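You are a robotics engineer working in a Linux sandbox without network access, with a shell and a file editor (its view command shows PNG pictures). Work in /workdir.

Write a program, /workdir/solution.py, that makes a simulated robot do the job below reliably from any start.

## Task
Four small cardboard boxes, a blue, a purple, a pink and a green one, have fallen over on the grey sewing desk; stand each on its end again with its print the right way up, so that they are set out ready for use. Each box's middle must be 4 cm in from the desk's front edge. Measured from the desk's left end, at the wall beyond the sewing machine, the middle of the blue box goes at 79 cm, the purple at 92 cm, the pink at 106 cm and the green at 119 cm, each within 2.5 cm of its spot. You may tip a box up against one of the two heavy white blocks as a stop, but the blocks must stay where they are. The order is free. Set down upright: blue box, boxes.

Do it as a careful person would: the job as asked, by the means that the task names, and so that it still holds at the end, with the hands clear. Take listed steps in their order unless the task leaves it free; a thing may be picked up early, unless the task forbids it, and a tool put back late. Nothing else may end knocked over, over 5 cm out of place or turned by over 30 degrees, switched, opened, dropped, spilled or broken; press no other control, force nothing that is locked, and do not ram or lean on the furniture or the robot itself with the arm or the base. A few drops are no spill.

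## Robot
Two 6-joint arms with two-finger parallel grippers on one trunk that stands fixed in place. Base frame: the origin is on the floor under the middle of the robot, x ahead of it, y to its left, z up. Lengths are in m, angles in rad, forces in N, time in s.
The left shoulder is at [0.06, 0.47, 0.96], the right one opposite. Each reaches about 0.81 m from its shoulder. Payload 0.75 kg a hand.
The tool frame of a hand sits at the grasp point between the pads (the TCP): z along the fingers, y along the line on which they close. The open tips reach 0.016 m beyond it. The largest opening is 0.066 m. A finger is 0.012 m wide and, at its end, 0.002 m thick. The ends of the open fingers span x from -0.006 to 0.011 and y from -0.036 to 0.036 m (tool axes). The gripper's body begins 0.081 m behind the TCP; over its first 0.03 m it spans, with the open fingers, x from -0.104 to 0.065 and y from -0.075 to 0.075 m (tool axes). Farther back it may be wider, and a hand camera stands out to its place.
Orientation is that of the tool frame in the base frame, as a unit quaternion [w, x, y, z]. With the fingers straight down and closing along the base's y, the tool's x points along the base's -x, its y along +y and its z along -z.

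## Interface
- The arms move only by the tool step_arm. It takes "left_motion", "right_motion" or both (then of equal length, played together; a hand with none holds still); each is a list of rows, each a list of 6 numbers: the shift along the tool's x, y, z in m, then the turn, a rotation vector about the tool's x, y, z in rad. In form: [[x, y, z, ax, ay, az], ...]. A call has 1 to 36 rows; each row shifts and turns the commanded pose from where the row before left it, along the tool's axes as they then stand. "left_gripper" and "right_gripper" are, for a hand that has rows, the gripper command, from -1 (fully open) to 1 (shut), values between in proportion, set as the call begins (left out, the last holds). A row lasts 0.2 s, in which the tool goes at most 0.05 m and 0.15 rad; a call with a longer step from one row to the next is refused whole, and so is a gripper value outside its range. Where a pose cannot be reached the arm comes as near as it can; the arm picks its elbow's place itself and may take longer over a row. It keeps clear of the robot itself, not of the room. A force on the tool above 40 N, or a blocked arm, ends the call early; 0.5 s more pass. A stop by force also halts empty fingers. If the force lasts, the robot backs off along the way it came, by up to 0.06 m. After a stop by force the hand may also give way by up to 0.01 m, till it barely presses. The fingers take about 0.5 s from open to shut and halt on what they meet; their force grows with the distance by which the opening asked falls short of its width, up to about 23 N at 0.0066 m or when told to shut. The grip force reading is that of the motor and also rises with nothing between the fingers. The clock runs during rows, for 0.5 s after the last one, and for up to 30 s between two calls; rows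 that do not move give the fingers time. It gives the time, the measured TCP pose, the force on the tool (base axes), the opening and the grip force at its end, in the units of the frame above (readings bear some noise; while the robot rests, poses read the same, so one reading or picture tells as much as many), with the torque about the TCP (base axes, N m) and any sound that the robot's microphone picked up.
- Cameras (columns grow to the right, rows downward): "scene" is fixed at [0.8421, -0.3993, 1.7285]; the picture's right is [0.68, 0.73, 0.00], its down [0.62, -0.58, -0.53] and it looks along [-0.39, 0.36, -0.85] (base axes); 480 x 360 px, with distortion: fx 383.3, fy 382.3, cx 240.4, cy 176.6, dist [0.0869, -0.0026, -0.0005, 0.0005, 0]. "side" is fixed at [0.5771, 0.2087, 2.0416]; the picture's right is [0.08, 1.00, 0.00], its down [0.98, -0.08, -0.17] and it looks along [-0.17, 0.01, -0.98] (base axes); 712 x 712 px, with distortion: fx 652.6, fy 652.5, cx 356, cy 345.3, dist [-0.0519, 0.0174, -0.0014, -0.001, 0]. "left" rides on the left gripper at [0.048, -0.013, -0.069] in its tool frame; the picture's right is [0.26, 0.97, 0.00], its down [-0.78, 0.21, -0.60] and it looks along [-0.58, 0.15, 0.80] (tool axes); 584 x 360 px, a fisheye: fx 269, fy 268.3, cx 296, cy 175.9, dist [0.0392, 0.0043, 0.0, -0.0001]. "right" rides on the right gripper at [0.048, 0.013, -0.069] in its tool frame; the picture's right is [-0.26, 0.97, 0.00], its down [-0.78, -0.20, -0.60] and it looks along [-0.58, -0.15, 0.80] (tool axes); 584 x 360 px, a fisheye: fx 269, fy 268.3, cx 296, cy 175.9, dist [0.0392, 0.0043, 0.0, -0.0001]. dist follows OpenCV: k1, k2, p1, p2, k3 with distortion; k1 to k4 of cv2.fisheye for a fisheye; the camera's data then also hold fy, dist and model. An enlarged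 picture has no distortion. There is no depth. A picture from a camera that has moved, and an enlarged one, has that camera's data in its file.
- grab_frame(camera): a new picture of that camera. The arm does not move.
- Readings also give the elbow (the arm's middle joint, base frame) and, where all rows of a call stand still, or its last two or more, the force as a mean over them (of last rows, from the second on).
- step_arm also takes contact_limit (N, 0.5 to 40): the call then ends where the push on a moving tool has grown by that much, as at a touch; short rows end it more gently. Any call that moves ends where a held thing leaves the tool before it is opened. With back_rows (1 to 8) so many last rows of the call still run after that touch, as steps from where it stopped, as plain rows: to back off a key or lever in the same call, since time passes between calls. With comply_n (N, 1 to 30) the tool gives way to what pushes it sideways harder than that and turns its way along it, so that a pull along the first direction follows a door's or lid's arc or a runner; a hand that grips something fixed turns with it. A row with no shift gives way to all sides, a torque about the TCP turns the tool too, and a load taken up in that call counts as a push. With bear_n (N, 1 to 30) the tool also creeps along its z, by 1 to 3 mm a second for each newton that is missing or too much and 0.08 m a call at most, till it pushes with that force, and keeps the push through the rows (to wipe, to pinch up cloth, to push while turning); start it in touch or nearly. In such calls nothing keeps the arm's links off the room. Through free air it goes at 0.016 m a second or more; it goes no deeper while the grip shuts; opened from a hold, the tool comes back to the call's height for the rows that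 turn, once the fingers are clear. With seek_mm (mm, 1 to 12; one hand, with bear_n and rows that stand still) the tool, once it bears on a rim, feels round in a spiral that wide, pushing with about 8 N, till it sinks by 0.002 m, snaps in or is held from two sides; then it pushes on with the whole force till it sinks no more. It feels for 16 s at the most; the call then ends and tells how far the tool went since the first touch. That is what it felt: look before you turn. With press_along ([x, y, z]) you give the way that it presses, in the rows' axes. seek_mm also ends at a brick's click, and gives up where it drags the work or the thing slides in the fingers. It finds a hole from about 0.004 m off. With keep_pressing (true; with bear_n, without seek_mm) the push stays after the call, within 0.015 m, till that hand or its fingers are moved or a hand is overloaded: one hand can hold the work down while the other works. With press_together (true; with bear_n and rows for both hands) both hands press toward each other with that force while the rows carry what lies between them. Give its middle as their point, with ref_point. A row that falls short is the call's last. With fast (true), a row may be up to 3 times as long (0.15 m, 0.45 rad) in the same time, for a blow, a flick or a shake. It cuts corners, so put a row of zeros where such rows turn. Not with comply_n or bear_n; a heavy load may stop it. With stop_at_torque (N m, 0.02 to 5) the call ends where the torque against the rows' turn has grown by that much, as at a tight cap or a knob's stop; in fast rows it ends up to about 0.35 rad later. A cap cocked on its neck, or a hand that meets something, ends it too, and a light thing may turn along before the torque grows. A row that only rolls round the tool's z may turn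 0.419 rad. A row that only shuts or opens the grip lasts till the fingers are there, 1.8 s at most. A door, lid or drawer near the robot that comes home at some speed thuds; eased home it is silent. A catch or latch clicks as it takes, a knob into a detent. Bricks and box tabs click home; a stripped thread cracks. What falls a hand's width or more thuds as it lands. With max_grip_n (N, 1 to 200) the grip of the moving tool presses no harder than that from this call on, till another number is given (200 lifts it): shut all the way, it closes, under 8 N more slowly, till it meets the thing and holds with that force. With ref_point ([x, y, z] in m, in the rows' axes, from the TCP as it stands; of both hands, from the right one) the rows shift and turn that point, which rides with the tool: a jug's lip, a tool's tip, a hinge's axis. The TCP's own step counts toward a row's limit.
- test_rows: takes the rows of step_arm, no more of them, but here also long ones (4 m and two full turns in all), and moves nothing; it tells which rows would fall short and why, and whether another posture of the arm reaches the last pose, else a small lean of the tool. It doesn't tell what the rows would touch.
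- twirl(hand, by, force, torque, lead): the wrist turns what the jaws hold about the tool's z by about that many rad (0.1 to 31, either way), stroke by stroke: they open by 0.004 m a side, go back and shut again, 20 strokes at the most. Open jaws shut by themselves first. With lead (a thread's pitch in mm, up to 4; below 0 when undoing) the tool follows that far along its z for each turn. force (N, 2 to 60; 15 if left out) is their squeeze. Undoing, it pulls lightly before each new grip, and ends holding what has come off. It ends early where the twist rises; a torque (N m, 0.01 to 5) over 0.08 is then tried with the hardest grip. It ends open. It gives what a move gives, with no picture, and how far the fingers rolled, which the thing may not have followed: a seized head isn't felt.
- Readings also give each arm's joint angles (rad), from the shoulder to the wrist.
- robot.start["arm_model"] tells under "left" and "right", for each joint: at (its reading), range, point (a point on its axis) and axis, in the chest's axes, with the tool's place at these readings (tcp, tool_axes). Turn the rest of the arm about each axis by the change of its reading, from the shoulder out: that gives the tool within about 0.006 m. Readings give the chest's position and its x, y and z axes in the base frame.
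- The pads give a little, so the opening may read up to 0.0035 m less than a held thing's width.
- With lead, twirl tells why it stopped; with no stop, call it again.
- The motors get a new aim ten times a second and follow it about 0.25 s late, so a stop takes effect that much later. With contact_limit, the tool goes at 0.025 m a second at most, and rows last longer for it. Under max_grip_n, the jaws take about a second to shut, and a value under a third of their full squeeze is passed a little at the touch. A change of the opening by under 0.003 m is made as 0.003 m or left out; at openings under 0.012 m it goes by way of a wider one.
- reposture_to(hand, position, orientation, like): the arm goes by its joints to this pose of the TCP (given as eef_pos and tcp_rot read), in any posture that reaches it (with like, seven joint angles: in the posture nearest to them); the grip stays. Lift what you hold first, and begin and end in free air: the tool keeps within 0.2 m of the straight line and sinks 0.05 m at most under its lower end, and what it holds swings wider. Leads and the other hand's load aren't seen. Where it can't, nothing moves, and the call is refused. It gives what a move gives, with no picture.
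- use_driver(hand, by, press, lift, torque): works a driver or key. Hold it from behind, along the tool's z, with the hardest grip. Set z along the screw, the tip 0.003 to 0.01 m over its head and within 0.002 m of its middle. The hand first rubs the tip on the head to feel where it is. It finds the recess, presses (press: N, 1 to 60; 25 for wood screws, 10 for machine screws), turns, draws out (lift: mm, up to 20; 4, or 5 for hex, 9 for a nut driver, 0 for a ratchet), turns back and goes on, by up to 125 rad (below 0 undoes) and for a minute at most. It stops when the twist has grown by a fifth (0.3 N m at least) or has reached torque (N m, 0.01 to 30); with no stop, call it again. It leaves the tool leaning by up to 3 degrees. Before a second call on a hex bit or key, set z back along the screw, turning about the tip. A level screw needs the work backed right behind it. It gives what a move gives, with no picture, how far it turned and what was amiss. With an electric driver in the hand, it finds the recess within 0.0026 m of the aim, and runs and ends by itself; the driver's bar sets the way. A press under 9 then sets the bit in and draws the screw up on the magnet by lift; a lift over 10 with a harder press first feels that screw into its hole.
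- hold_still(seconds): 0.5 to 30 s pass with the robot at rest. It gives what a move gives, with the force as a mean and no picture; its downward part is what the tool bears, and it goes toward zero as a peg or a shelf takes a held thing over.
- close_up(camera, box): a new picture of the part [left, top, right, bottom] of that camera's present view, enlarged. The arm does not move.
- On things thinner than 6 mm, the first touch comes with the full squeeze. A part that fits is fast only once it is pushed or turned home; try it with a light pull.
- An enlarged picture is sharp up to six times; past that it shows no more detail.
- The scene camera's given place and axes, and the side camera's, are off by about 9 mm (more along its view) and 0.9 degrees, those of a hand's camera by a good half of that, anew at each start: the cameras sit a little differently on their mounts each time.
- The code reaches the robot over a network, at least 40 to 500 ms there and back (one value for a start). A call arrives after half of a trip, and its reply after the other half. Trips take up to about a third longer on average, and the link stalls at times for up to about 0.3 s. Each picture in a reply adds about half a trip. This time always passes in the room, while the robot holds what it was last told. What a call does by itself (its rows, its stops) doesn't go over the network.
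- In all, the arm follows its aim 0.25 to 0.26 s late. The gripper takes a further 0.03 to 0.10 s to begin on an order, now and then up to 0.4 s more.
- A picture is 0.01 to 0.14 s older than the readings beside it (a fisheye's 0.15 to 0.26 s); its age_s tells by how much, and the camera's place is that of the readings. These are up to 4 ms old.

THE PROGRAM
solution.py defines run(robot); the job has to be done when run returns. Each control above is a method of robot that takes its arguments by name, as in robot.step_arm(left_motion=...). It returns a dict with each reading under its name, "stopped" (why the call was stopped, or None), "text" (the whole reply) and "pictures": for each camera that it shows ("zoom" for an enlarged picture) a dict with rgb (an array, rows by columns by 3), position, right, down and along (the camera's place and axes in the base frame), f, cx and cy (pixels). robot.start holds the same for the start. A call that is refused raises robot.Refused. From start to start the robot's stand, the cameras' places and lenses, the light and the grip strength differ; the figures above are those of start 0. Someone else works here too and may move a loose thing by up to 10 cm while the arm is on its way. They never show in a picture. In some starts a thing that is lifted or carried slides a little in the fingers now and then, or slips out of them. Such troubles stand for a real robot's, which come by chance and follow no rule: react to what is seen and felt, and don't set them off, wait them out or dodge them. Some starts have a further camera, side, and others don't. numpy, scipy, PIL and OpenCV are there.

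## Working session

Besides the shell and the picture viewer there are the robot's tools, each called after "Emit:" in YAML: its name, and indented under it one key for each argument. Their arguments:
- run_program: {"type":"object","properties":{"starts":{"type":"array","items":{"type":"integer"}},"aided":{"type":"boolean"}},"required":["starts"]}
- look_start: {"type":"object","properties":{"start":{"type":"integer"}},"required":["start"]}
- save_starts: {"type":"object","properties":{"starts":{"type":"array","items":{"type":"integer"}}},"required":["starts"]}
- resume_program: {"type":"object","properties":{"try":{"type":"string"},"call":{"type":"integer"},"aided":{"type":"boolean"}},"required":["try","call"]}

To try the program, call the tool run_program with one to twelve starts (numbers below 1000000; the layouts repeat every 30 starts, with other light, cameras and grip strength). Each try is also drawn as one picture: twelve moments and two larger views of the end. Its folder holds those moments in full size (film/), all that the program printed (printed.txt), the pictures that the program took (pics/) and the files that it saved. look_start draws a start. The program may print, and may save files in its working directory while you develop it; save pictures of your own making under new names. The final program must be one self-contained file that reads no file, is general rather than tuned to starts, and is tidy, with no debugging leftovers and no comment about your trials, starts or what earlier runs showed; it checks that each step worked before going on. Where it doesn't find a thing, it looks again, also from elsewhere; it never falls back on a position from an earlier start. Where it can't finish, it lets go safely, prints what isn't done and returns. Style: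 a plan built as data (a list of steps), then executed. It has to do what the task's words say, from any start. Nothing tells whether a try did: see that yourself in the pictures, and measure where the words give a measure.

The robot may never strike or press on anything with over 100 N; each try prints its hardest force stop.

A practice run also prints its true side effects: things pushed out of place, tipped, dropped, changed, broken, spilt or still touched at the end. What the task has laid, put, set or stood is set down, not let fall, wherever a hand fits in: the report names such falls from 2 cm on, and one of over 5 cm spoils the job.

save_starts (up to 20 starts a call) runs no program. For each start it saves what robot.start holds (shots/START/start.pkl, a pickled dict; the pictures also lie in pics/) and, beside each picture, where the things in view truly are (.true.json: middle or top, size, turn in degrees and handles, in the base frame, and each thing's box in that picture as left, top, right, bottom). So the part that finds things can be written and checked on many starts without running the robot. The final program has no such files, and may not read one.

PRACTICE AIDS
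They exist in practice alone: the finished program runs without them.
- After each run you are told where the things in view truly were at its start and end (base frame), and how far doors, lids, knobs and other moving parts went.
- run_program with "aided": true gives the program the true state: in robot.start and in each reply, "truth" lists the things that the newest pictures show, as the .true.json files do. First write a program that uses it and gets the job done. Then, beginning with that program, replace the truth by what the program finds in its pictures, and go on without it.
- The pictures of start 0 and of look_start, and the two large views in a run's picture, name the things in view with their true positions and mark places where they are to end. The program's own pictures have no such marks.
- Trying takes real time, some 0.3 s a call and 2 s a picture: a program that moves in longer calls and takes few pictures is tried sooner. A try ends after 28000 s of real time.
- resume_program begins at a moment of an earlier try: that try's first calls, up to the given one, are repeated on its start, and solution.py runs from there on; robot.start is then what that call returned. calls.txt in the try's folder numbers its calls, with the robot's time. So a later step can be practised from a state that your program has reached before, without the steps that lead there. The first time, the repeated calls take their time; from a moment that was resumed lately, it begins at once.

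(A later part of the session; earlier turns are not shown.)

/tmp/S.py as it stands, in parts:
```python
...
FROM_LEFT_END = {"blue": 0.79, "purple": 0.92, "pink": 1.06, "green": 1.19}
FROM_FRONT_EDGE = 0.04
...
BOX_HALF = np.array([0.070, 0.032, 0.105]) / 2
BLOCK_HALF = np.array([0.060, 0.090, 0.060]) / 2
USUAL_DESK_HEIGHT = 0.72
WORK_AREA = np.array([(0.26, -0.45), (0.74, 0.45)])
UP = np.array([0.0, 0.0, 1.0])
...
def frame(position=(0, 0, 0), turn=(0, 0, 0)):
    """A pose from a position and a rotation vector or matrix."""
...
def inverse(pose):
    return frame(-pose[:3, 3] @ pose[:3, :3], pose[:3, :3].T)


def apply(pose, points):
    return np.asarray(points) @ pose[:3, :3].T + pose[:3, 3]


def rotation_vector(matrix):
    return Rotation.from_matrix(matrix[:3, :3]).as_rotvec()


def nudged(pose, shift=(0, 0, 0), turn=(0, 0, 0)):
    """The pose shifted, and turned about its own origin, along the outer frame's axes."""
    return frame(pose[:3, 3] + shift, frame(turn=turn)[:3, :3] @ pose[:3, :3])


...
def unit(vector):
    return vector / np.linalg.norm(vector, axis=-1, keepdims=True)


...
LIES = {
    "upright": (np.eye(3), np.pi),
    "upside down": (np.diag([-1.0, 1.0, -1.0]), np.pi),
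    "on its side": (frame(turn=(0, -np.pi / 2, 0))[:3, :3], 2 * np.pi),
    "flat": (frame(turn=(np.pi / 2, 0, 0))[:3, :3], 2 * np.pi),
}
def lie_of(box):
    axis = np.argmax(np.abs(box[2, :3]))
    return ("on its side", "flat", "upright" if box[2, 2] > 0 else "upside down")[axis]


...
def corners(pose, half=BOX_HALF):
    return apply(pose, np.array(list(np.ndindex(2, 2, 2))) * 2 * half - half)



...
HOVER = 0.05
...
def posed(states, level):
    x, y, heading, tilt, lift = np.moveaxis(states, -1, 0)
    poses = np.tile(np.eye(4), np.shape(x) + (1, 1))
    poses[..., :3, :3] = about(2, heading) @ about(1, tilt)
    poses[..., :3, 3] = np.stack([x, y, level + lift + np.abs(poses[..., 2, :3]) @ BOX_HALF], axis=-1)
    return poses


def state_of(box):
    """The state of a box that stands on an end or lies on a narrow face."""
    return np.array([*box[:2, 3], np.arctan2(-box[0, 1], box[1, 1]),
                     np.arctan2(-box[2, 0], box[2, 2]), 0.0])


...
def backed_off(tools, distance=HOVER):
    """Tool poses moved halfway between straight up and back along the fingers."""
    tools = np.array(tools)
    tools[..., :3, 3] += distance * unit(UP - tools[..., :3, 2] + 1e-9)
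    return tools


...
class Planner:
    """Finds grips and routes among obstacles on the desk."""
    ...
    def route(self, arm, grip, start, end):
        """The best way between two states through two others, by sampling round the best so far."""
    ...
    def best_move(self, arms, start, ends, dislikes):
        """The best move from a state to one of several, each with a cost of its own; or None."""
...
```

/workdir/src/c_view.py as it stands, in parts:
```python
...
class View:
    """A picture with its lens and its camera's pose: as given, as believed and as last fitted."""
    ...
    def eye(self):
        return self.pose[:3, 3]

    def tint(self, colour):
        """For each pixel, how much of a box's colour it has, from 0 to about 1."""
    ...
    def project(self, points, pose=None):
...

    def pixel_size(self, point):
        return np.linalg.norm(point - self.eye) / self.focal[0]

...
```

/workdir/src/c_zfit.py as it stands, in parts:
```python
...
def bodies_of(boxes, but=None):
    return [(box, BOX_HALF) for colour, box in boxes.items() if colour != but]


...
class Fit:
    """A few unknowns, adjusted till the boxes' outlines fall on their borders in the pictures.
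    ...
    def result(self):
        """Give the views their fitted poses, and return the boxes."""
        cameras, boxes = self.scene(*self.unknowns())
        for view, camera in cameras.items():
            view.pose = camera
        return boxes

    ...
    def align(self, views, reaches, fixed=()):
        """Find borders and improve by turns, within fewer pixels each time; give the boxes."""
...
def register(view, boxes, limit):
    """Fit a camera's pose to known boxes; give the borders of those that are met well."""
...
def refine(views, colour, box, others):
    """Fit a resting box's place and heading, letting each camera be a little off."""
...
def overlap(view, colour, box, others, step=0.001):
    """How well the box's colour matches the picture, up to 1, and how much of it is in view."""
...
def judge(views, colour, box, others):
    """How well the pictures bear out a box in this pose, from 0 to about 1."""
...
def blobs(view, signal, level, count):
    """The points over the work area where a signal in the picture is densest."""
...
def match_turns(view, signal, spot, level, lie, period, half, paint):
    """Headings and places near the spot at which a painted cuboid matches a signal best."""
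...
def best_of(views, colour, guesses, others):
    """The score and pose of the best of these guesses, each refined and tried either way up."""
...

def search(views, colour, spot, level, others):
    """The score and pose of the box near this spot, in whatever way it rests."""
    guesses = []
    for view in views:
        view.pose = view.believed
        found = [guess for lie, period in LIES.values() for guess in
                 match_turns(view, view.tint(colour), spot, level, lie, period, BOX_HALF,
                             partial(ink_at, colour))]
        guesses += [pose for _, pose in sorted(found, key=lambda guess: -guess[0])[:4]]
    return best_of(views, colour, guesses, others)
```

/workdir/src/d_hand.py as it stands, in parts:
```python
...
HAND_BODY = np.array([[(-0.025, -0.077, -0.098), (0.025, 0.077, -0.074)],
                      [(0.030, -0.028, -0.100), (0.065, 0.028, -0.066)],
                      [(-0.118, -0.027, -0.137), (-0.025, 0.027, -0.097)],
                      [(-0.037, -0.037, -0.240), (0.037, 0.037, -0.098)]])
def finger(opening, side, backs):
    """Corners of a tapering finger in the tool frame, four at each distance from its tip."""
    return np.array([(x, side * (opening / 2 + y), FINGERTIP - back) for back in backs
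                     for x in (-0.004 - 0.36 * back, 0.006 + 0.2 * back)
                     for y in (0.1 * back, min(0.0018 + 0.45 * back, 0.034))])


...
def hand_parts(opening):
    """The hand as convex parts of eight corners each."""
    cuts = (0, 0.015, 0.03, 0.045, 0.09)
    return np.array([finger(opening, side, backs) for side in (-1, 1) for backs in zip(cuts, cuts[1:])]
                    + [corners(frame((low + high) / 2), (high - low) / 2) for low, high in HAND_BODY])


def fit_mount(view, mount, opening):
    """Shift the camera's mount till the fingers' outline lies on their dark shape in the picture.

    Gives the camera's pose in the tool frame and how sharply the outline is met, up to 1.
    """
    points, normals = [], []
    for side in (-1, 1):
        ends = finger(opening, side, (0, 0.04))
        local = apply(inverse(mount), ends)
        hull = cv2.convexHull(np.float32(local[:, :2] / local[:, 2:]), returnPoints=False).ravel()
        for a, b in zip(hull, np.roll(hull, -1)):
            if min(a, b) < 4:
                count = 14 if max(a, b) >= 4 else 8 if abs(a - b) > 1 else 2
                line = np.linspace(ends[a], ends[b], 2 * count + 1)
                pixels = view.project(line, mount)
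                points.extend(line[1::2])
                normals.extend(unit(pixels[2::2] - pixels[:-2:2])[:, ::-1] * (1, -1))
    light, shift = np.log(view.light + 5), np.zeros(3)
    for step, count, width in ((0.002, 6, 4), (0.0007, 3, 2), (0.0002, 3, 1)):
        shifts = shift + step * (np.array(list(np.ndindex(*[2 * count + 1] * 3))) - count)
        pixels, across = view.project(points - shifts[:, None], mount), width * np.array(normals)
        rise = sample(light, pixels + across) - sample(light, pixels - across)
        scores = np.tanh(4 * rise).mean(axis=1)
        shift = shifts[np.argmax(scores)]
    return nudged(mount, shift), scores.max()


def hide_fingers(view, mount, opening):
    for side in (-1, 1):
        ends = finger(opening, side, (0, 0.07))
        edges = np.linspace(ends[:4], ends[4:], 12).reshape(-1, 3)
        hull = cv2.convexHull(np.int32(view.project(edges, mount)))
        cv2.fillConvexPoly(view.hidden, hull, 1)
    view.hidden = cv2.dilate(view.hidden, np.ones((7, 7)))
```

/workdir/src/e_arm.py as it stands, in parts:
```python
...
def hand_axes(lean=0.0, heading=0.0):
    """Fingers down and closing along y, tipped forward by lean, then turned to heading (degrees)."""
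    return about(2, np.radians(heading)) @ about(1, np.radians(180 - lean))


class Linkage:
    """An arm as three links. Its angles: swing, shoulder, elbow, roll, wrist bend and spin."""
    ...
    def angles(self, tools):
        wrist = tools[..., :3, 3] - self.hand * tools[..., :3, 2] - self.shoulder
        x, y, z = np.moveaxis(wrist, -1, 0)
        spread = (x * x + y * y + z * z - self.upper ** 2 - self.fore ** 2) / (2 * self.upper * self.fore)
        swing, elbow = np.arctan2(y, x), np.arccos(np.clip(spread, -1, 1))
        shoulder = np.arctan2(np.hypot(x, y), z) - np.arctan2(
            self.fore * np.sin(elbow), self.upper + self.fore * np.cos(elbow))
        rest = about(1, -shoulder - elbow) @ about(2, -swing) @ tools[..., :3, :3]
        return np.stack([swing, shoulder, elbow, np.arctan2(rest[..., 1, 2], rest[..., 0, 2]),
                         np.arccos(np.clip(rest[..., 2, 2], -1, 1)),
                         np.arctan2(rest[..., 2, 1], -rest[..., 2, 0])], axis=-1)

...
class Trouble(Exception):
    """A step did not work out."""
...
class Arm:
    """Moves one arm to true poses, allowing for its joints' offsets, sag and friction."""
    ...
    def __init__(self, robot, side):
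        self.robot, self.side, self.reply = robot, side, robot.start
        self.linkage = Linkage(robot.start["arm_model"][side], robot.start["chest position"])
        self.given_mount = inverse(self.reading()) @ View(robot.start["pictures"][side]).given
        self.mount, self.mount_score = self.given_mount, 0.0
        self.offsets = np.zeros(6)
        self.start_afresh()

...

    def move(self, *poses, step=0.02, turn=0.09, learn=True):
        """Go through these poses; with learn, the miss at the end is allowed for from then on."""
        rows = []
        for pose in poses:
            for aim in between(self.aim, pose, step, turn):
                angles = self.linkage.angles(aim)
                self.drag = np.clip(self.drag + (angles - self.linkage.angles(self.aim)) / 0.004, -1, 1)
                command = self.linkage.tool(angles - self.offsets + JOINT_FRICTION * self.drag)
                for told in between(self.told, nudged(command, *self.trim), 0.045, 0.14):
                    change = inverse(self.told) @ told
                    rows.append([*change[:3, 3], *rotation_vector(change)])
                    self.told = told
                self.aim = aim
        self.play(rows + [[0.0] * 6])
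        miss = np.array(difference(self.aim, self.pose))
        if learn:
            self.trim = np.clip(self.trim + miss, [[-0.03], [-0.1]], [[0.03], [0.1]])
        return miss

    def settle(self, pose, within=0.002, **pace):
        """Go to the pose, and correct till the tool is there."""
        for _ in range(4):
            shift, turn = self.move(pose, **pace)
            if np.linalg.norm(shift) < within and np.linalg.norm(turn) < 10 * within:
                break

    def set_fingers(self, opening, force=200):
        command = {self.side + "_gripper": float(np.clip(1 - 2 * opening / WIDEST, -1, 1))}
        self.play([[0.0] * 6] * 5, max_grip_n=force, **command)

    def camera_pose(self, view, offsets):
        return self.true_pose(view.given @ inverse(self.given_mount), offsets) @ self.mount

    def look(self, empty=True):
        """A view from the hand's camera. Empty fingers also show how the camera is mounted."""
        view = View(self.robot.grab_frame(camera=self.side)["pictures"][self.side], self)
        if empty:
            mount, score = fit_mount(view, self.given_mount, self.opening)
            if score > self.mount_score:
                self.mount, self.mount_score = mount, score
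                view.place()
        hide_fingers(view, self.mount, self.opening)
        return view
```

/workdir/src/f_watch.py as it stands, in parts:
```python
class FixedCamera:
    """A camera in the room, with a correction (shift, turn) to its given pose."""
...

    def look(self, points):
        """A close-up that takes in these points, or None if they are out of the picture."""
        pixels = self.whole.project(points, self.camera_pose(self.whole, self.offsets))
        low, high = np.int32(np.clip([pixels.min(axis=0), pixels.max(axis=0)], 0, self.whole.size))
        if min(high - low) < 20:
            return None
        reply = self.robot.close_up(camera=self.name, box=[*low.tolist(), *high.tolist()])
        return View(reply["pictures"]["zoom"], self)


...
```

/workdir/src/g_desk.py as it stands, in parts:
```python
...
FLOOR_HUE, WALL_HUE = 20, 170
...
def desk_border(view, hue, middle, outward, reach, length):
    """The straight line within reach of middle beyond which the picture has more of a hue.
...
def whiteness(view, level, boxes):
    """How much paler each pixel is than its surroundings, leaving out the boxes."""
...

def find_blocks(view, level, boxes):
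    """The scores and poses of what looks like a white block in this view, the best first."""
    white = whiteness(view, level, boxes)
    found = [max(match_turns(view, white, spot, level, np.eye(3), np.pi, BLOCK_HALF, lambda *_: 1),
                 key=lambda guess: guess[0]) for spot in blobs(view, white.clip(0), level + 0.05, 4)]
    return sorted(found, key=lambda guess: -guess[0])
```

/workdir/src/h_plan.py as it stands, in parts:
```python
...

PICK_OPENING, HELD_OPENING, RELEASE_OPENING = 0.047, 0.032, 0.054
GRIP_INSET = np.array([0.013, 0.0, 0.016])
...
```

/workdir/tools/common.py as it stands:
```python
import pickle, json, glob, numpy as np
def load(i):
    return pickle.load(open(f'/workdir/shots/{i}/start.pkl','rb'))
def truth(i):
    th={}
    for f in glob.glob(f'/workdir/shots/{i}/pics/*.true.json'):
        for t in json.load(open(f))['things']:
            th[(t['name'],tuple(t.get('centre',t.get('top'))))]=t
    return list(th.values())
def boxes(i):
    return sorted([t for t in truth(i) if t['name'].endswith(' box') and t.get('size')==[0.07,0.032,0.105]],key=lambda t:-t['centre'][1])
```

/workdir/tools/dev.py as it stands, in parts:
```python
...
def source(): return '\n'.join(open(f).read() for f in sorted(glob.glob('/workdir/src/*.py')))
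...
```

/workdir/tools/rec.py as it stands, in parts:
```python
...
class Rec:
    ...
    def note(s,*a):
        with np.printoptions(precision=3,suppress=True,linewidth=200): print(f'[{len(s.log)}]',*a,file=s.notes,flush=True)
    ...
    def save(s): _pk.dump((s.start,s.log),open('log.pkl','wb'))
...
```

```bash
cd /workdir && python3 - <<'E'
p='/workdir/src/d_hand.py'; s=open(p).read()
s=s.replace('''    """The hand as convex parts of eight corners each."""
    cuts = (0, 0.015, 0.03, 0.045, 0.09)
    return np.array([finger(opening, side, backs) for side in (-1, 1) for backs in zip(cuts, cuts[1:])]
                    + [corners(frame((low + high) / 2), (high - low) / 2) for low, high in HAND_BODY])
''','''    """The hand as convex parts of eight corners each; a finger's pieces count at mean thickness."""
    cuts = (0, 0.014, 0.028, 0.042, 0.056, 0.09)
    fingers = [finger(opening - 0.006, side, backs) for side in (-1, 1) for backs in zip(cuts, cuts[1:])]
    return np.array(fingers + [corners(frame((low + high) / 2), (high - low) / 2 + 0.003)
                               for low, high in HAND_BODY])
''')
open(p,'w').write(s)
p='/workdir/src/h_plan.py'; s=open(p).read()
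s=s.replace("PICK_OPENING, HELD_OPENING, RELEASE_OPENING = 0.047, 0.032, 0.054","ENTRY_OPENING, PICK_OPENING, HELD_OPENING, RELEASE_OPENING = 0.050, 0.039, 0.032, 0.054")
open(p,'w').write(s)
E
python3 tools/t_plan.py
```

```text
0 blue    2.04 l lean 30->-60 head 90 gaps pick 1 place 31 way 7/20 slack 0.26 lift 15 1.5s
0 purple  1.23 l lean 70->-20 head 90 gaps pick 15 place 27 way 15/17 slack 0.29 lift 15 0.6s
0 green   1.32 r lean -40->50 head -90 gaps pick 6 place 74 way 10/18 slack 0.34 lift 15 1.0s
0 pink    1.83 r lean 60->-30 head -90 gaps pick 15 place 9 way 11/17 slack 0.15 lift 15 0.6s
1 blue    2.07 l lean 30->-60 head 90 gaps pick 1 place 31 way 7/20 slack 0.24 lift 15 1.7s
1 purple  1.13 l lean 60->-30 head -90 gaps pick 15 place 50 way 15/17 slack 0.30 lift 15 0.3s
1 green   1.30 r lean 40->-50 head -90 gaps pick 6 place 50 way 10/18 slack 0.38 lift 15 1.1s
1 pink    1.54 r lean 60->-30 head -90 gaps pick 15 place 9 way 12/16 slack 0.22 lift 15 0.4s
2 blue    2.06 l lean 30->-60 head 90 gaps pick 1 place 31 way 7/20 slack 0.34 lift 15 1.5s
2 purple  1.35 l lean 60->-30 head 90 gaps pick 15 place 9 way 15/17 slack 0.22 lift 15 0.2s
2 green   1.29 r lean 40->-50 head -90 gaps pick 6 place 50 way 10/18 slack 0.29 lift 15 1.2s
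2 pink    1.36 r lean 60->-30 head -90 gaps pick 15 place 9 way 15/17 slack 0.22 lift 15 0.2s

0 purple  2.20 l lean 30->-60 head 90 gaps pick 1 place 31 way 7/15 slack 0.32 lift 20 1.6s
0 blue    1.46 l lean 20->-70 head 90 gaps pick 14 place 7 way 20/20 slack 0.40 lift 15 0.2s
0 pink    1.73 r lean 50->-40 head -90 gaps pick 5 place 49 way 10/13 slack 0.18 lift 22 1.5s
0 green   1.56 r lean 20->-70 head -90 gaps pick 16 place 7 way 18/18 slack 0.28 lift 15 0.2s
1 purple  2.12 l lean 30->-60 head 90 gaps pick 1 place 31 way 7/17 slack 0.33 lift 15 1.5s
1 blue    1.45 l lean 20->-70 head 90 gaps pick 14 place 7 way 20/20 slack 0.34 lift 15 0.2s
1 pink    1.57 r lean 30->-60 head -90 gaps pick 6 place 31 way 10/15 slack 0.26 lift 15 1.4s
1 green   1.47 r lean 20->-70 head -90 gaps pick 16 place 7 way 21/18 slack 0.39 lift 15 0.2s
2 purple  2.18 l lean 30->-60 head 90 gaps pick 1 place 31 way 7/17 slack 0.30 lift 15 1.6s
2 blue    1.46 l lean 20->-70 head 90 gaps pick 14 place 7 way 20/20 slack 0.44 lift 15 0.2s
2 pink    1.50 r lean 40->-50 head -90 gaps pick 5 place 43 way 10/17 slack 0.33 lift 17 1.2s
2 green   1.46 r lean 20->-70 head -90 gaps pick 16 place 7 way 21/18 slack 0.41 lift 15 0.2s

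0 blue    2.04 l lean 30->-60 head 90 gaps pick 1 place 31 way 7/20 slack 0.26 lift 15 1.6s
0 green   1.32 r lean -40->50 head -90 gaps pick 6 place 74 way 10/18 slack 0.34 lift 15 1.0s
0 pink    1.83 r lean 60->-30 head -90 gaps pick 15 place 9 way 11/17 slack 0.15 lift 15 0.8s
0 purple  1.28 l lean 60->-30 head 90 gaps pick 15 place 9 way 15/17 slack 0.32 lift 15 0.5s
1 blue    2.07 l lean 30->-60 head 90 gaps pick 1 place 31 way 7/20 slack 0.24 lift 15 1.5s
1 green   1.30 r lean 40->-50 head -90 gaps pick 6 place 50 way 10/18 slack 0.38 lift 15 1.1s
1 pink    1.58 l lean -40->50 head 90 gaps pick 23 place 50 way 25/17 slack 0.15 lift 15 1.5s
1 purple  1.32 l lean 60->-30 head 90 gaps pick 15 place 9 way 15/17 slack 0.23 lift 15 0.2s
2 blue    2.06 l lean 30->-60 head 90 gaps pick 1 place 31 way 7/20 slack 0.34 lift 15 1.5s
2 green   1.29 r lean 40->-50 head -90 gaps pick 6 place 50 way 10/18 slack 0.29 lift 15 1.2s
2 pink    1.34 r lean 60->-30 head -90 gaps pick 15 place 9 way 15/17 slack 0.22 lift 15 0.2s
2 purple  1.35 l lean 60->-30 head 90 gaps pick 15 place 9 way 15/17 slack 0.22 lift 15 0.2s
```

```bash
cd /workdir && python3 - <<'E'
p='/workdir/src/c_view.py'; s=open(p).read()
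s=s.replace('''    def pixel_size(self''','''    def hide(self, points, pose=None):
        """Leave out the part of the picture that these points span."""
        hull = cv2.convexHull(np.int32(np.clip(self.project(points, pose), -9999, 9999)))
        cv2.fillConvexPoly(self.hidden, hull, 1)
        cv2.polylines(self.hidden, [hull], True, 1, 7)

    def pixel_size(self''')
open(p,'w').write(s)
p='/workdir/src/d_hand.py'; s=open(p).read()
s=s[:s.index('\n\ndef hide_fingers')]
open(p,'w').write(s)
p='/workdir/src/e_arm.py'; s=open(p).read()
s=s.replace("np.arccos(np.clip(spread, -1, 1))\n","np.arccos(np.clip(spread, -1, 0.98))\n")
s=s.replace('''        hide_fingers(view, self.mount, self.opening)
        return view
''','''        for side in (-1, 1):
            view.hide(finger(self.opening, side, np.linspace(0, 0.07, 12)), self.mount)
        return view

    def viewpoint(self, target, distance, lean, heading):
        """The tool pose from which the camera sees the target clear of the fingers."""
        axes = hand_axes(lean, heading)
        return frame(target - axes @ apply(self.mount, distance * unit(np.array([0, -0.36, 1]))), axes)

    def shape(self):
        """The whole arm as it stands, as sets of points that span its convex parts."""
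        pose, cube = self.pose, corners(np.eye(4), np.full(3, 0.04))
        joints = [self.linkage.shoulder, self.reply[self.side + "_elbow"],
                  apply(pose, (0, 0, -self.linkage.hand))]
        return ([np.concatenate([cube + a, cube + b]) for a, b in zip(joints, joints[1:])]
                + list(apply(pose, hand_parts(round(self.opening, 3)))))
''')
s=s.replace('''    def settle(self''','''    def travel(self, pose, height):
        """Go up to at least this height, swing over the pose by the joints, and come down to it."""
        start, end = (nudged(end, max(height - end[2, 3], 0) * UP) for end in (self.aim, pose))
        angles = np.clip(self.linkage.angles(np.array([start, end])), Linkage.least, Linkage.most)
        steps = np.linspace(*angles, int(np.abs(angles[1] - angles[0]).max() / 0.08) + 2)
        self.move(*map(self.linkage.tool, steps), pose, step=0.035, turn=0.13)

    def settle(self''')
s=s.replace('''    def move(self, *poses, step=0.02, turn=0.09, learn=True):''','''    def move(self, *poses, step=0.02, turn=0.09, learn=True):''')
s=s.replace('''        self.robot, self.side, self.reply = robot, side, robot.start
''','''        self.robot, self.side, self.reply = robot, side, robot.start
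        self.outward = 1 if side == "left" else -1
''')
open(p,'w').write(s)
p='/workdir/src/f_watch.py'; s=open(p).read()
s=s.replace('''    def look(self, points):
        """A close-up that takes in these points, or None if they are out of the picture."""
        pixels = self.whole.project(points, self.camera_pose(self.whole, self.offsets))
''','''    def look(self, points, arms):
        """A close-up that takes in these points, less the arms; None if they are out of sight."""
        pixels = self.whole.project(points, self.camera_pose(self.whole, self.offsets))
''').replace('''        return View(reply["pictures"]["zoom"], self)
''','''        view = View(reply["pictures"]["zoom"], self)
        for arm in arms:
            for part in arm.shape():
                view.hide(part)
        return view
''')
open(p,'w').write(s)
p='/workdir/src/c_zfit.py'; s=open(p).read()
s=s[:s.index('def search(')]+'''def guesses_near(view, colour, spot, level):
    """Scores and poses of the box near this spot, in whatever way it rests, the best first."""
    view.pose = view.believed
    found = [guess for lie, period in LIES.values() for guess in match_turns(
        view, view.tint(colour), spot, level, lie, period, BOX_HALF, partial(ink_at, colour))]
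    return sorted(found, key=lambda guess: -guess[0])


def likely_spots(views, colour, level):
    """Places in the work area that look like this box, the likeliest first."""
    found = [guesses_near(view, colour, spot, level)[0] for view in views
             for spot in blobs(view, view.tint(colour), level + 0.04, 6)]
    spots = []
    for _, box in sorted(found, key=lambda guess: -guess[0]):
        if all(np.linalg.norm(box[:3, 3] - spot) > 0.04 for spot in spots):
            spots.append(box[:3, 3])
    return spots


def search(views, colour, spot, level, others):
    guesses = [box for view in views for _, box in guesses_near(view, colour, spot, level)[:4]]
    return best_of(views, colour, guesses, others)


def grip_seen(view, colour, grip):
    """How well a held box is seen, and the tool's pose in its frame, given the last known one."""
    tool = view.believed @ inverse(view.source.mount)

    def slipped(grip, x, z, angle):
        return grip @ frame((x, 0, z), (0, angle, 0))

    def scene(start, change, wobble):
        return {view: nudged(view.believed, *wobble)}, {colour: tool @ inverse(slipped(start, *change))}

    starts = [slipped(grip, x, z, angle) for x in (-0.008, 0, 0.008) for z in (-0.008, 0, 0.008)
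              for angle in np.radians([-45, -30, -15, 0, 15, 30, 45])]
    likeliest = max(starts, key=lambda start: overlap(view, colour, tool @ inverse(start), [], 0.003)[0])
    results = []
    for start in (grip, likeliest):
        fit = Fit(partial(scene, start), [0.006, 0.006, 0.15], [[0.0007] * 3, [0.007] * 3])
        box = fit.align([view], (24, 16, 10, 6, 4, 3))[colour]
        results.append((judge([view], colour, box, []), inverse(box) @ tool))
    return max(results, key=lambda result: result[0])
'''
open(p,'w').write(s)
p='/workdir/src/g_desk.py'; s=open(p).read()
s=s[:s.index('def find_blocks')]+'''def find_blocks(views, level, boxes):
    """The two white blocks, which stand near the boxes, as far as these views show them."""
    found, blocks = [], []
    for view in views:
        white = whiteness(view, level, boxes)
        for spot in blobs(view, white.clip(0), level + 0.05, 8):
            if any(np.linalg.norm(spot - box[:3, 3]) < 0.2 for box in boxes.values()):
                found += match_turns(view, white, spot, level, np.eye(3), np.pi, BLOCK_HALF, lambda *_: 1)
    for score, block in sorted(found, key=lambda guess: -guess[0]):
        if score > 10 and all(np.linalg.norm(block[:3, 3] - other[:3, 3]) > 0.08 for other in blocks):
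            blocks.append(block)
    return blocks[:2]
'''
open(p,'w').write(s)
E
cat > src/i_job.py <<'E'

# ---------------------------------------------------------------- the robot at the desk

WELL_SEEN = 0.6
TRAVEL_HEIGHT = 0.19
GRIP_FORCE = 8
PLACED_WITHIN = 0.013
# Distance, lean and inward or outward heading of the hand for a look at the boxes.
LOOKS = [(0.27, 20, 0), (0.22, 40, 0), (0.27, 25, -45), (0.22, -40, 90)]


class Workplace:
    """The arms and cameras, and what they have found on the desk."""

    def __init__(self, robot):
        self.arms = [Arm(robot, side) for side in ("left", "right")]
        self.cameras = [FixedCamera(robot, name) for name in ("side", "scene")
                        if name in robot.start["pictures"]]
        self.level, self.boxes, self.blocks = USUAL_DESK_HEIGHT, {}, []
        self.front = self.slant = self.left_end = None

    def things(self, but=None):
        return bodies_of(self.boxes, but) + [(block, BLOCK_HALF) for block in self.blocks]

    def travel(self, arm, pose):
        arm.travel(pose, self.level + TRAVEL_HEIGHT)

    def park(self, *arms):
        for arm in arms or self.arms:
            pose = frame((0.17, 0.22 * arm.outward, 1.05), hand_axes(0, -60 * arm.outward))
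            if np.linalg.norm(arm.aim[:3, 3] - pose[:3, 3]) > 0.02:
                self.travel(arm, pose)

    def close_ups(self, middle, half, cameras=None):
        points = corners(frame(middle), np.array(half))
        views = [camera.look(points, self.arms) for camera in cameras or self.cameras]
        return [view for view in views if view]

    def overview(self, cameras=None):
        low, high = WORK_AREA
        return self.close_ups([*(low + high) / 2, self.level], [*(high - low) / 2, 0], cameras)

    def views_of_boxes(self):
        places = np.array([box[:3, 3] for box in self.boxes.values()])
        return self.close_ups((places.min(axis=0) + places.max(axis=0)) / 2,
                              np.ptp(places, axis=0) / 2 + (0.15, 0.1, 0))

    def survey(self, cameras=None):
        """Confirm the known boxes and search for the others, with the room's cameras."""
        views = self.views_of_boxes() if self.boxes else []
        for colour in list(self.boxes):
            score, self.boxes[colour] = best_of(views, colour, [self.boxes[colour]], self.things(colour))
            if score < WELL_SEEN + 0.1:
                del self.boxes[colour]
        missing = [colour for colour in FROM_LEFT_END if colour not in self.boxes]
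        overview = self.overview(cameras) if missing else []
        for colour in missing:
            for spot in likely_spots(overview, colour, self.level)[:3]:
                views = self.close_ups(spot, (0.1, 0.1, 0.03), cameras)
                score, box = search(views, colour, spot, self.level, self.things())
                if score > WELL_SEEN:
                    self.boxes[colour] = box
                    break

    def find_boxes(self):
        """A first map of the boxes, from whichever of the room's cameras sees more of them."""
        maps = []
        for camera in self.cameras:
            self.boxes = {}
            self.survey([camera])
            maps.append(self.boxes)
            if len(self.boxes) == len(FROM_LEFT_END):
                break
        self.boxes = max(maps, key=len)
        if len(self.boxes) < 2:
            raise Trouble("the boxes are not to be seen")

    def calibrate(self):
        """Bring cameras and arms to agree, by looking at the boxes from several sides."""
        borders = []

        def take_in(view, limit):
            for shift in [(0, 0, 0), (0.03, 0, 0), (-0.03, 0, 0), (0, 0.03, 0), (0, -0.03, 0)]:
                view.place()
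                view.pose = nudged(view.believed, shift)
                met = register(view, self.boxes, limit)
                if len(met) >= 2:
                    borders.extend(met)
                    self.boxes, rise = calibrate(borders, self.boxes)
                    self.level += rise
                    return True
            return False

        self.cameras = [view.source for view in self.views_of_boxes() if take_in(view, 0.06)]
        for arm in self.arms:
            good = 0
            for distance, lean, heading in LOOKS:
                places = [box[:3, 3] for box in self.boxes.values()]
                target = np.mean(places, axis=0) + (0, 0.06 * arm.outward, 0.015)
                self.travel(arm, arm.viewpoint(target, distance, lean, heading * arm.outward))
                good += take_in(arm.look(), 0.08 if good else 0.25)
                arm.aim = arm.pose
            self.park(arm)
            if good < 2:
                raise Trouble(f"the {arm.side} hand's camera does not find the boxes")

    def find_blocks(self):
        self.blocks = find_blocks(self.views_of_boxes(), self.level, self.boxes)

    def measure_front_edge(self):
        middle = np.array([WORK_AREA[0, 0] + 0.07, 0.0, self.level])
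        lines = [desk_border(view, FLOOR_HUE, middle, np.array([-1.0, 0, 0]), 0.13, 0.3)
                 for view in self.close_ups(middle, (0.12, 0.3, 0)) if view.eye[0] > WORK_AREA[0, 0]]
        lines = [line for line in lines if line[0] > 0.015]
        if not lines:
            raise Trouble("the desk's front edge is not to be seen")
        _, out, slant = np.mean(lines, axis=0)
        self.front, self.slant = middle[0] - out, -slant

    def measure_left_end(self):
        """Look for the wall from afar, then measure from nearer and lower."""
        arm, along, ends = self.arms[0], np.array([0, 1.0, 0]), []
        y, end, reach = 0.45, 0.95, 0.35
        for height, short_of_wall in ((0.28, 0.33), (0.28, 0.24), (0.17, None)):
            self.travel(arm, frame((self.front + 0.08, y, self.level + height), hand_axes(5, 90)))
            clear, out, _ = desk_border(arm.look(), WALL_HUE, np.array([self.front + 0.08, end, self.level]),
                                        along, reach, 0.06)
            if clear < 0.006:
                raise Trouble("the desk's left end is not to be seen")
            end, reach = end + out, 0.08
            ends.append(end)
            y = short_of_wall and min(end - short_of_wall, 0.8)
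        self.left_end = np.mean(ends[1:])
        self.park(arm)

    def spot(self, colour):
        y = self.left_end - FROM_LEFT_END[colour]
        return np.array([self.front + self.slant * y + FROM_FRONT_EDGE, y])

    def is_done(self, colour, within=PLACED_WITHIN):
        box = self.boxes.get(colour)
        return (box is not None and lie_of(box) == "upright"
                and np.linalg.norm(box[:2, 3] - self.spot(colour)) < within)

    def confirm(self, arm, colour):
        """Look at a box from the hand, and give its pose as that arm has to reckon it."""
        view = arm.look()
        box = refine([view], colour, self.boxes[colour], self.things(colour))
        if judge([view], colour, box, self.things(colour)) < WELL_SEEN:
            raise Trouble(f"the {colour} box is not where it was")
        self.boxes[colour] = box
        return view.believed @ inverse(view.pose) @ box

    def pick(self, colour, move):
        arm = move.arm
        arm.set_fingers(ENTRY_OPENING)
        self.travel(arm, backed_off(posed(move.route[0], self.level) @ move.grip, 2 * HOVER))
        box = self.confirm(arm, colour)
        arm.settle(backed_off(box @ move.grip), 0.003)
        box = self.confirm(arm, colour)
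        arm.settle(backed_off(box @ move.grip, 0.03))
        arm.move(backed_off(box @ move.grip, 0.015), step=0.006)
        arm.set_fingers(PICK_OPENING)
        arm.settle(box @ move.grip, 0.003, step=0.006)
        arm.set_fingers(0, GRIP_FORCE)
        self.check_grip(colour, move)

    def check_grip(self, colour, move):
        if abs(move.arm.opening - HELD_OPENING) > 0.005:
            raise Trouble(f"the {colour} box is not in the fingers")
        score, grip = grip_seen(move.arm.look(empty=False), colour, move.grip)
        if score > WELL_SEEN:
            move.grip = grip

    def carry(self, colour, move):
        for start, end in zip(move.route[:-2], move.route[1:-1]):
            count = int(np.abs(end - start)[2:4].max() / 0.085) + 2
            move.arm.move(*posed(np.linspace(start, end, count)[1:], self.level) @ move.grip)
            self.check_grip(colour, move)

    def set_down(self, colour, move):
        arm, box = move.arm, posed(move.route[-1], self.level)
        arm.settle(nudged(box, 0.01 * UP) @ move.grip, step=0.008)
        arm.move(nudged(box, -0.004 * UP) @ move.grip, step=0.004, learn=False)
        arm.set_fingers(RELEASE_OPENING)
        self.boxes[colour] = box
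        arm.move(backed_off(arm.aim), step=0.01)

    def stand(self, colour):
        headings = np.radians(np.arange(-180, 180, 15))
        planner = Planner(self.things(colour), self.level, self.front)
        move = planner.best_move(self.arms, state_of(self.boxes[colour]),
                                 [(*self.spot(colour), heading, 0, 0) for heading in headings],
                                 np.abs(np.cos(headings)))
        if not move:
            raise Trouble(f"no way is found to move the {colour} box")
        self.pick(colour, move)
        self.carry(colour, move)
        self.set_down(colour, move)
        self.park()
        self.survey()


def run(robot):
    place = Workplace(robot)
    plan = [(place.park,), (place.find_boxes,), (place.calibrate,), (place.find_blocks,),
            (place.measure_front_edge,), (place.measure_left_end,), (place.survey,),
            *[(place.stand, colour) for colour in ("blue", "purple", "green", "pink")]]
    for action, *arguments in plan:
        action(*arguments)
E
cat > tools/trace.py <<'E'

# ---- dev tracing
_real_run=run
def _true_box(r,colour,near=None):
    c=[t for t in (r.truth or []) if t.get('size')==[0.07,0.032,0.105] and 'centre' in t]
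    if near is None or not c: return ''
    t=min(c,key=lambda t:np.linalg.norm(np.array(t['centre'])-near[:3,3]))
    return f"err {np.round((near[:3,3]-t['centre'])*1000,1)} yaw {t['yaw']} tilt {t['tilt']}"
def run(robot):
    r=Rec(robot); G=globals(); W=[]
    def wrap(owner,name,after):
        f=getattr(owner,name) if owner else G[name]
        def g(*a,**k):
            if owner is Workplace: r.tag=name+' '+' '.join(x for x in a if isinstance(x,str)); W[:]=[a[0]]
            t0=_time.process_time()
            try: out=f(*a,**k)
            except Trouble as e: r.note('TROUBLE in',name,e); raise
            txt=after(out,*a,**k)
            if txt is not None: r.note(name,txt,f'cpu {_time.process_time()-t0:.1f}')
            return out
        setattr(owner,name,g) if owner else G.__setitem__(name,g)
    st=lambda b:f'{lie_of(b)} {np.round(b[:2,3],3)} {np.degrees(state_of(b)[2]):.0f}' if b is not None else None
    boxes=lambda o,w,*a,**k:''.join(f'\n      {c} {st(b)} {_true_box(r,c,b)}' for c,b in w.boxes.items())
    wrap(Workplace,'survey',boxes); wrap(Workplace,'calibrate',lambda o,w:f'level {w.level:.4f} cams {[c.name for c in w.cameras]} '+' '.join(str(np.degrees(a.offsets).round(1)) for a in w.arms)+boxes(o,w))
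    wrap(Workplace,'find_blocks',lambda o,w:[b[:2,3] for b in w.blocks])
    wrap(Workplace,'measure_front_edge',lambda o,w:f'{w.front:.4f} {w.slant:.3f}'); wrap(Workplace,'measure_left_end',lambda o,w:f'{w.left_end:.4f}')
    wrap(Workplace,'confirm',lambda o,w,a,c:f'{c} {_true_box(r,c,w.boxes[c])} arm-map {np.round((o-w.boxes[c])[:3,3]*1000,1)}')
    for n in _TRACED:
        if hasattr(Workplace,n): wrap(Workplace,n,lambda o,*a,**k:'')
    wrap(None,'register',lambda o,v,*a:f'{getattr(v.source,"side",None) or v.source.name} {[b.colour for b in o]}')
    wrap(None,'search',lambda o,v,c,spot,*a:f'{c} at {spot} {o[0]:.2f} {st(o[1])}')
    wrap(None,'best_of',lambda o,v,c,g,*a:f'{c} {o[0]:.2f}' if len(g)==1 else None)
    wrap(None,'desk_border',lambda o,*a:np.array(o))
    def gs(o,v,c,g,*a):
        d=inverse(g)@o[1]; a=v.source
        return f'{c} {o[0]:.2f} moved {np.round(d[:3,3]*1000,1)} {np.degrees(rotation_vector(d)[1]):.1f} open {a.opening} {_true_box(r,c,a.pose@inverse(o[1]))}'
    wrap(None,'grip_seen',gs)
    def bm(m,p,*a,**k):
        if not m: return 'None'
        T=posed(m.route,p.level)@m.grip; lean=lambda t:np.degrees(np.arccos(-t[2,2]))*np.sign(-t[2,0])
        return f'{m.cost:.2f} {m.arm.side} lean {lean(T[0]):.0f}->{lean(T[-1]):.0f} to {m.route[-1]} lift {m.route[:,4].max():.3f}'
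    wrap(Planner,'best_move',bm)
    _j=G['judge']
    def judge2(views,*a):
        s=_j(views,*a)
        if r.tag.startswith('confirm'): r.note('  judge',round(s,2))
        return s
    G['judge']=judge2
    wrap(Arm,'move',lambda m,a,*p,**k:f'{a.side} {a.aim[:3,3]} miss {np.round(m[0]*1000,1)} {np.round(np.degrees(m[1]),1)} F {a.reply[a.side+"_ft_force"]}' if _MOVES else None)
    try: _real_run(r)
    except Exception: print(_tb.format_exc()[-700:]); r.note(_tb.format_exc())
    r.note('end; cpu',_time.process_time()); r.save()
_MOVES=True
_TRACED=('pick','carry','set_down','stand','recover','tip_up')
E
tools/mk.sh tools/rec.py tools/trace.py
```

```text
1314 solution.py
```

Emit:
run_program:
  starts: [0]
  aided: true

```text
start 0: the program ran to its end; ended at 309 s after 156 calls; force stops 0; side effects: none; picture: runs/008_start0/film.png
truly, at the start (base frame, m): fabric dye box middle [0.537, 0.176, 0.755], turned -88.0 degrees; desk front top [0.47, 0.23, 0.72], turned -90.0 degrees; fabric dye box middle [0.539, -0.08, 0.755], turned 88.0 degrees; fabric dye box middle [0.54, 0.12, 0.755], turned 159.0 degrees; colour sheets box middle [0.54, -0.02, 0.755], turned -167.0 degrees
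truly, at the end (base frame, m): fabric dye box middle [0.387, 0.248, 0.772], turned 89.0 degrees; desk front top [0.47, 0.23, 0.72], turned -90.0 degrees; fabric dye box middle [0.385, -0.151, 0.772], turned -90.0 degrees; fabric dye box middle [0.384, 0.115, 0.772], turned 90.0 degrees; colour sheets box middle [0.386, -0.021, 0.772], turned -91.0 degrees
truly, parts that move: clothes peg jaw turns from 0 (shut) to 18 (open) degrees: -0 at the start, -0 to -0 on the way, -0 at the end; right sewing drawer slides from 0 (shut) to 360 (open) mm: 0 at the start, 0 to 0 on the way, 0 at the end; clothes peg jaw turns from 0 (shut) to 18 (open) degrees: -0 at the start, -0 to -0 on the way, -0 at the end; clothes peg jaw turns from 0 (shut) to 18 (open) degrees: -0 at the start, -0 to -0 on the way, -0 at the end; contact plate of the iron dock slides from 0 (shut) to 4 (open) mm: -0 at the start, -0 to -0 on the way, -0 at the end; stitch dial turns from 0 (shut) to 180 (open) degrees: 0 at the start, 0 to 0 on the way, 0 at the end; clutch dial turns from 0 (shut) to 90 (open) degrees: 0 at the start, 0 to 0 on the way, 0 at the end; sewing machine handwheel turns from 0 (shut) to 360 (open) degrees: -0 at the start, -0 to -0 on the way, -0 at the end
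```

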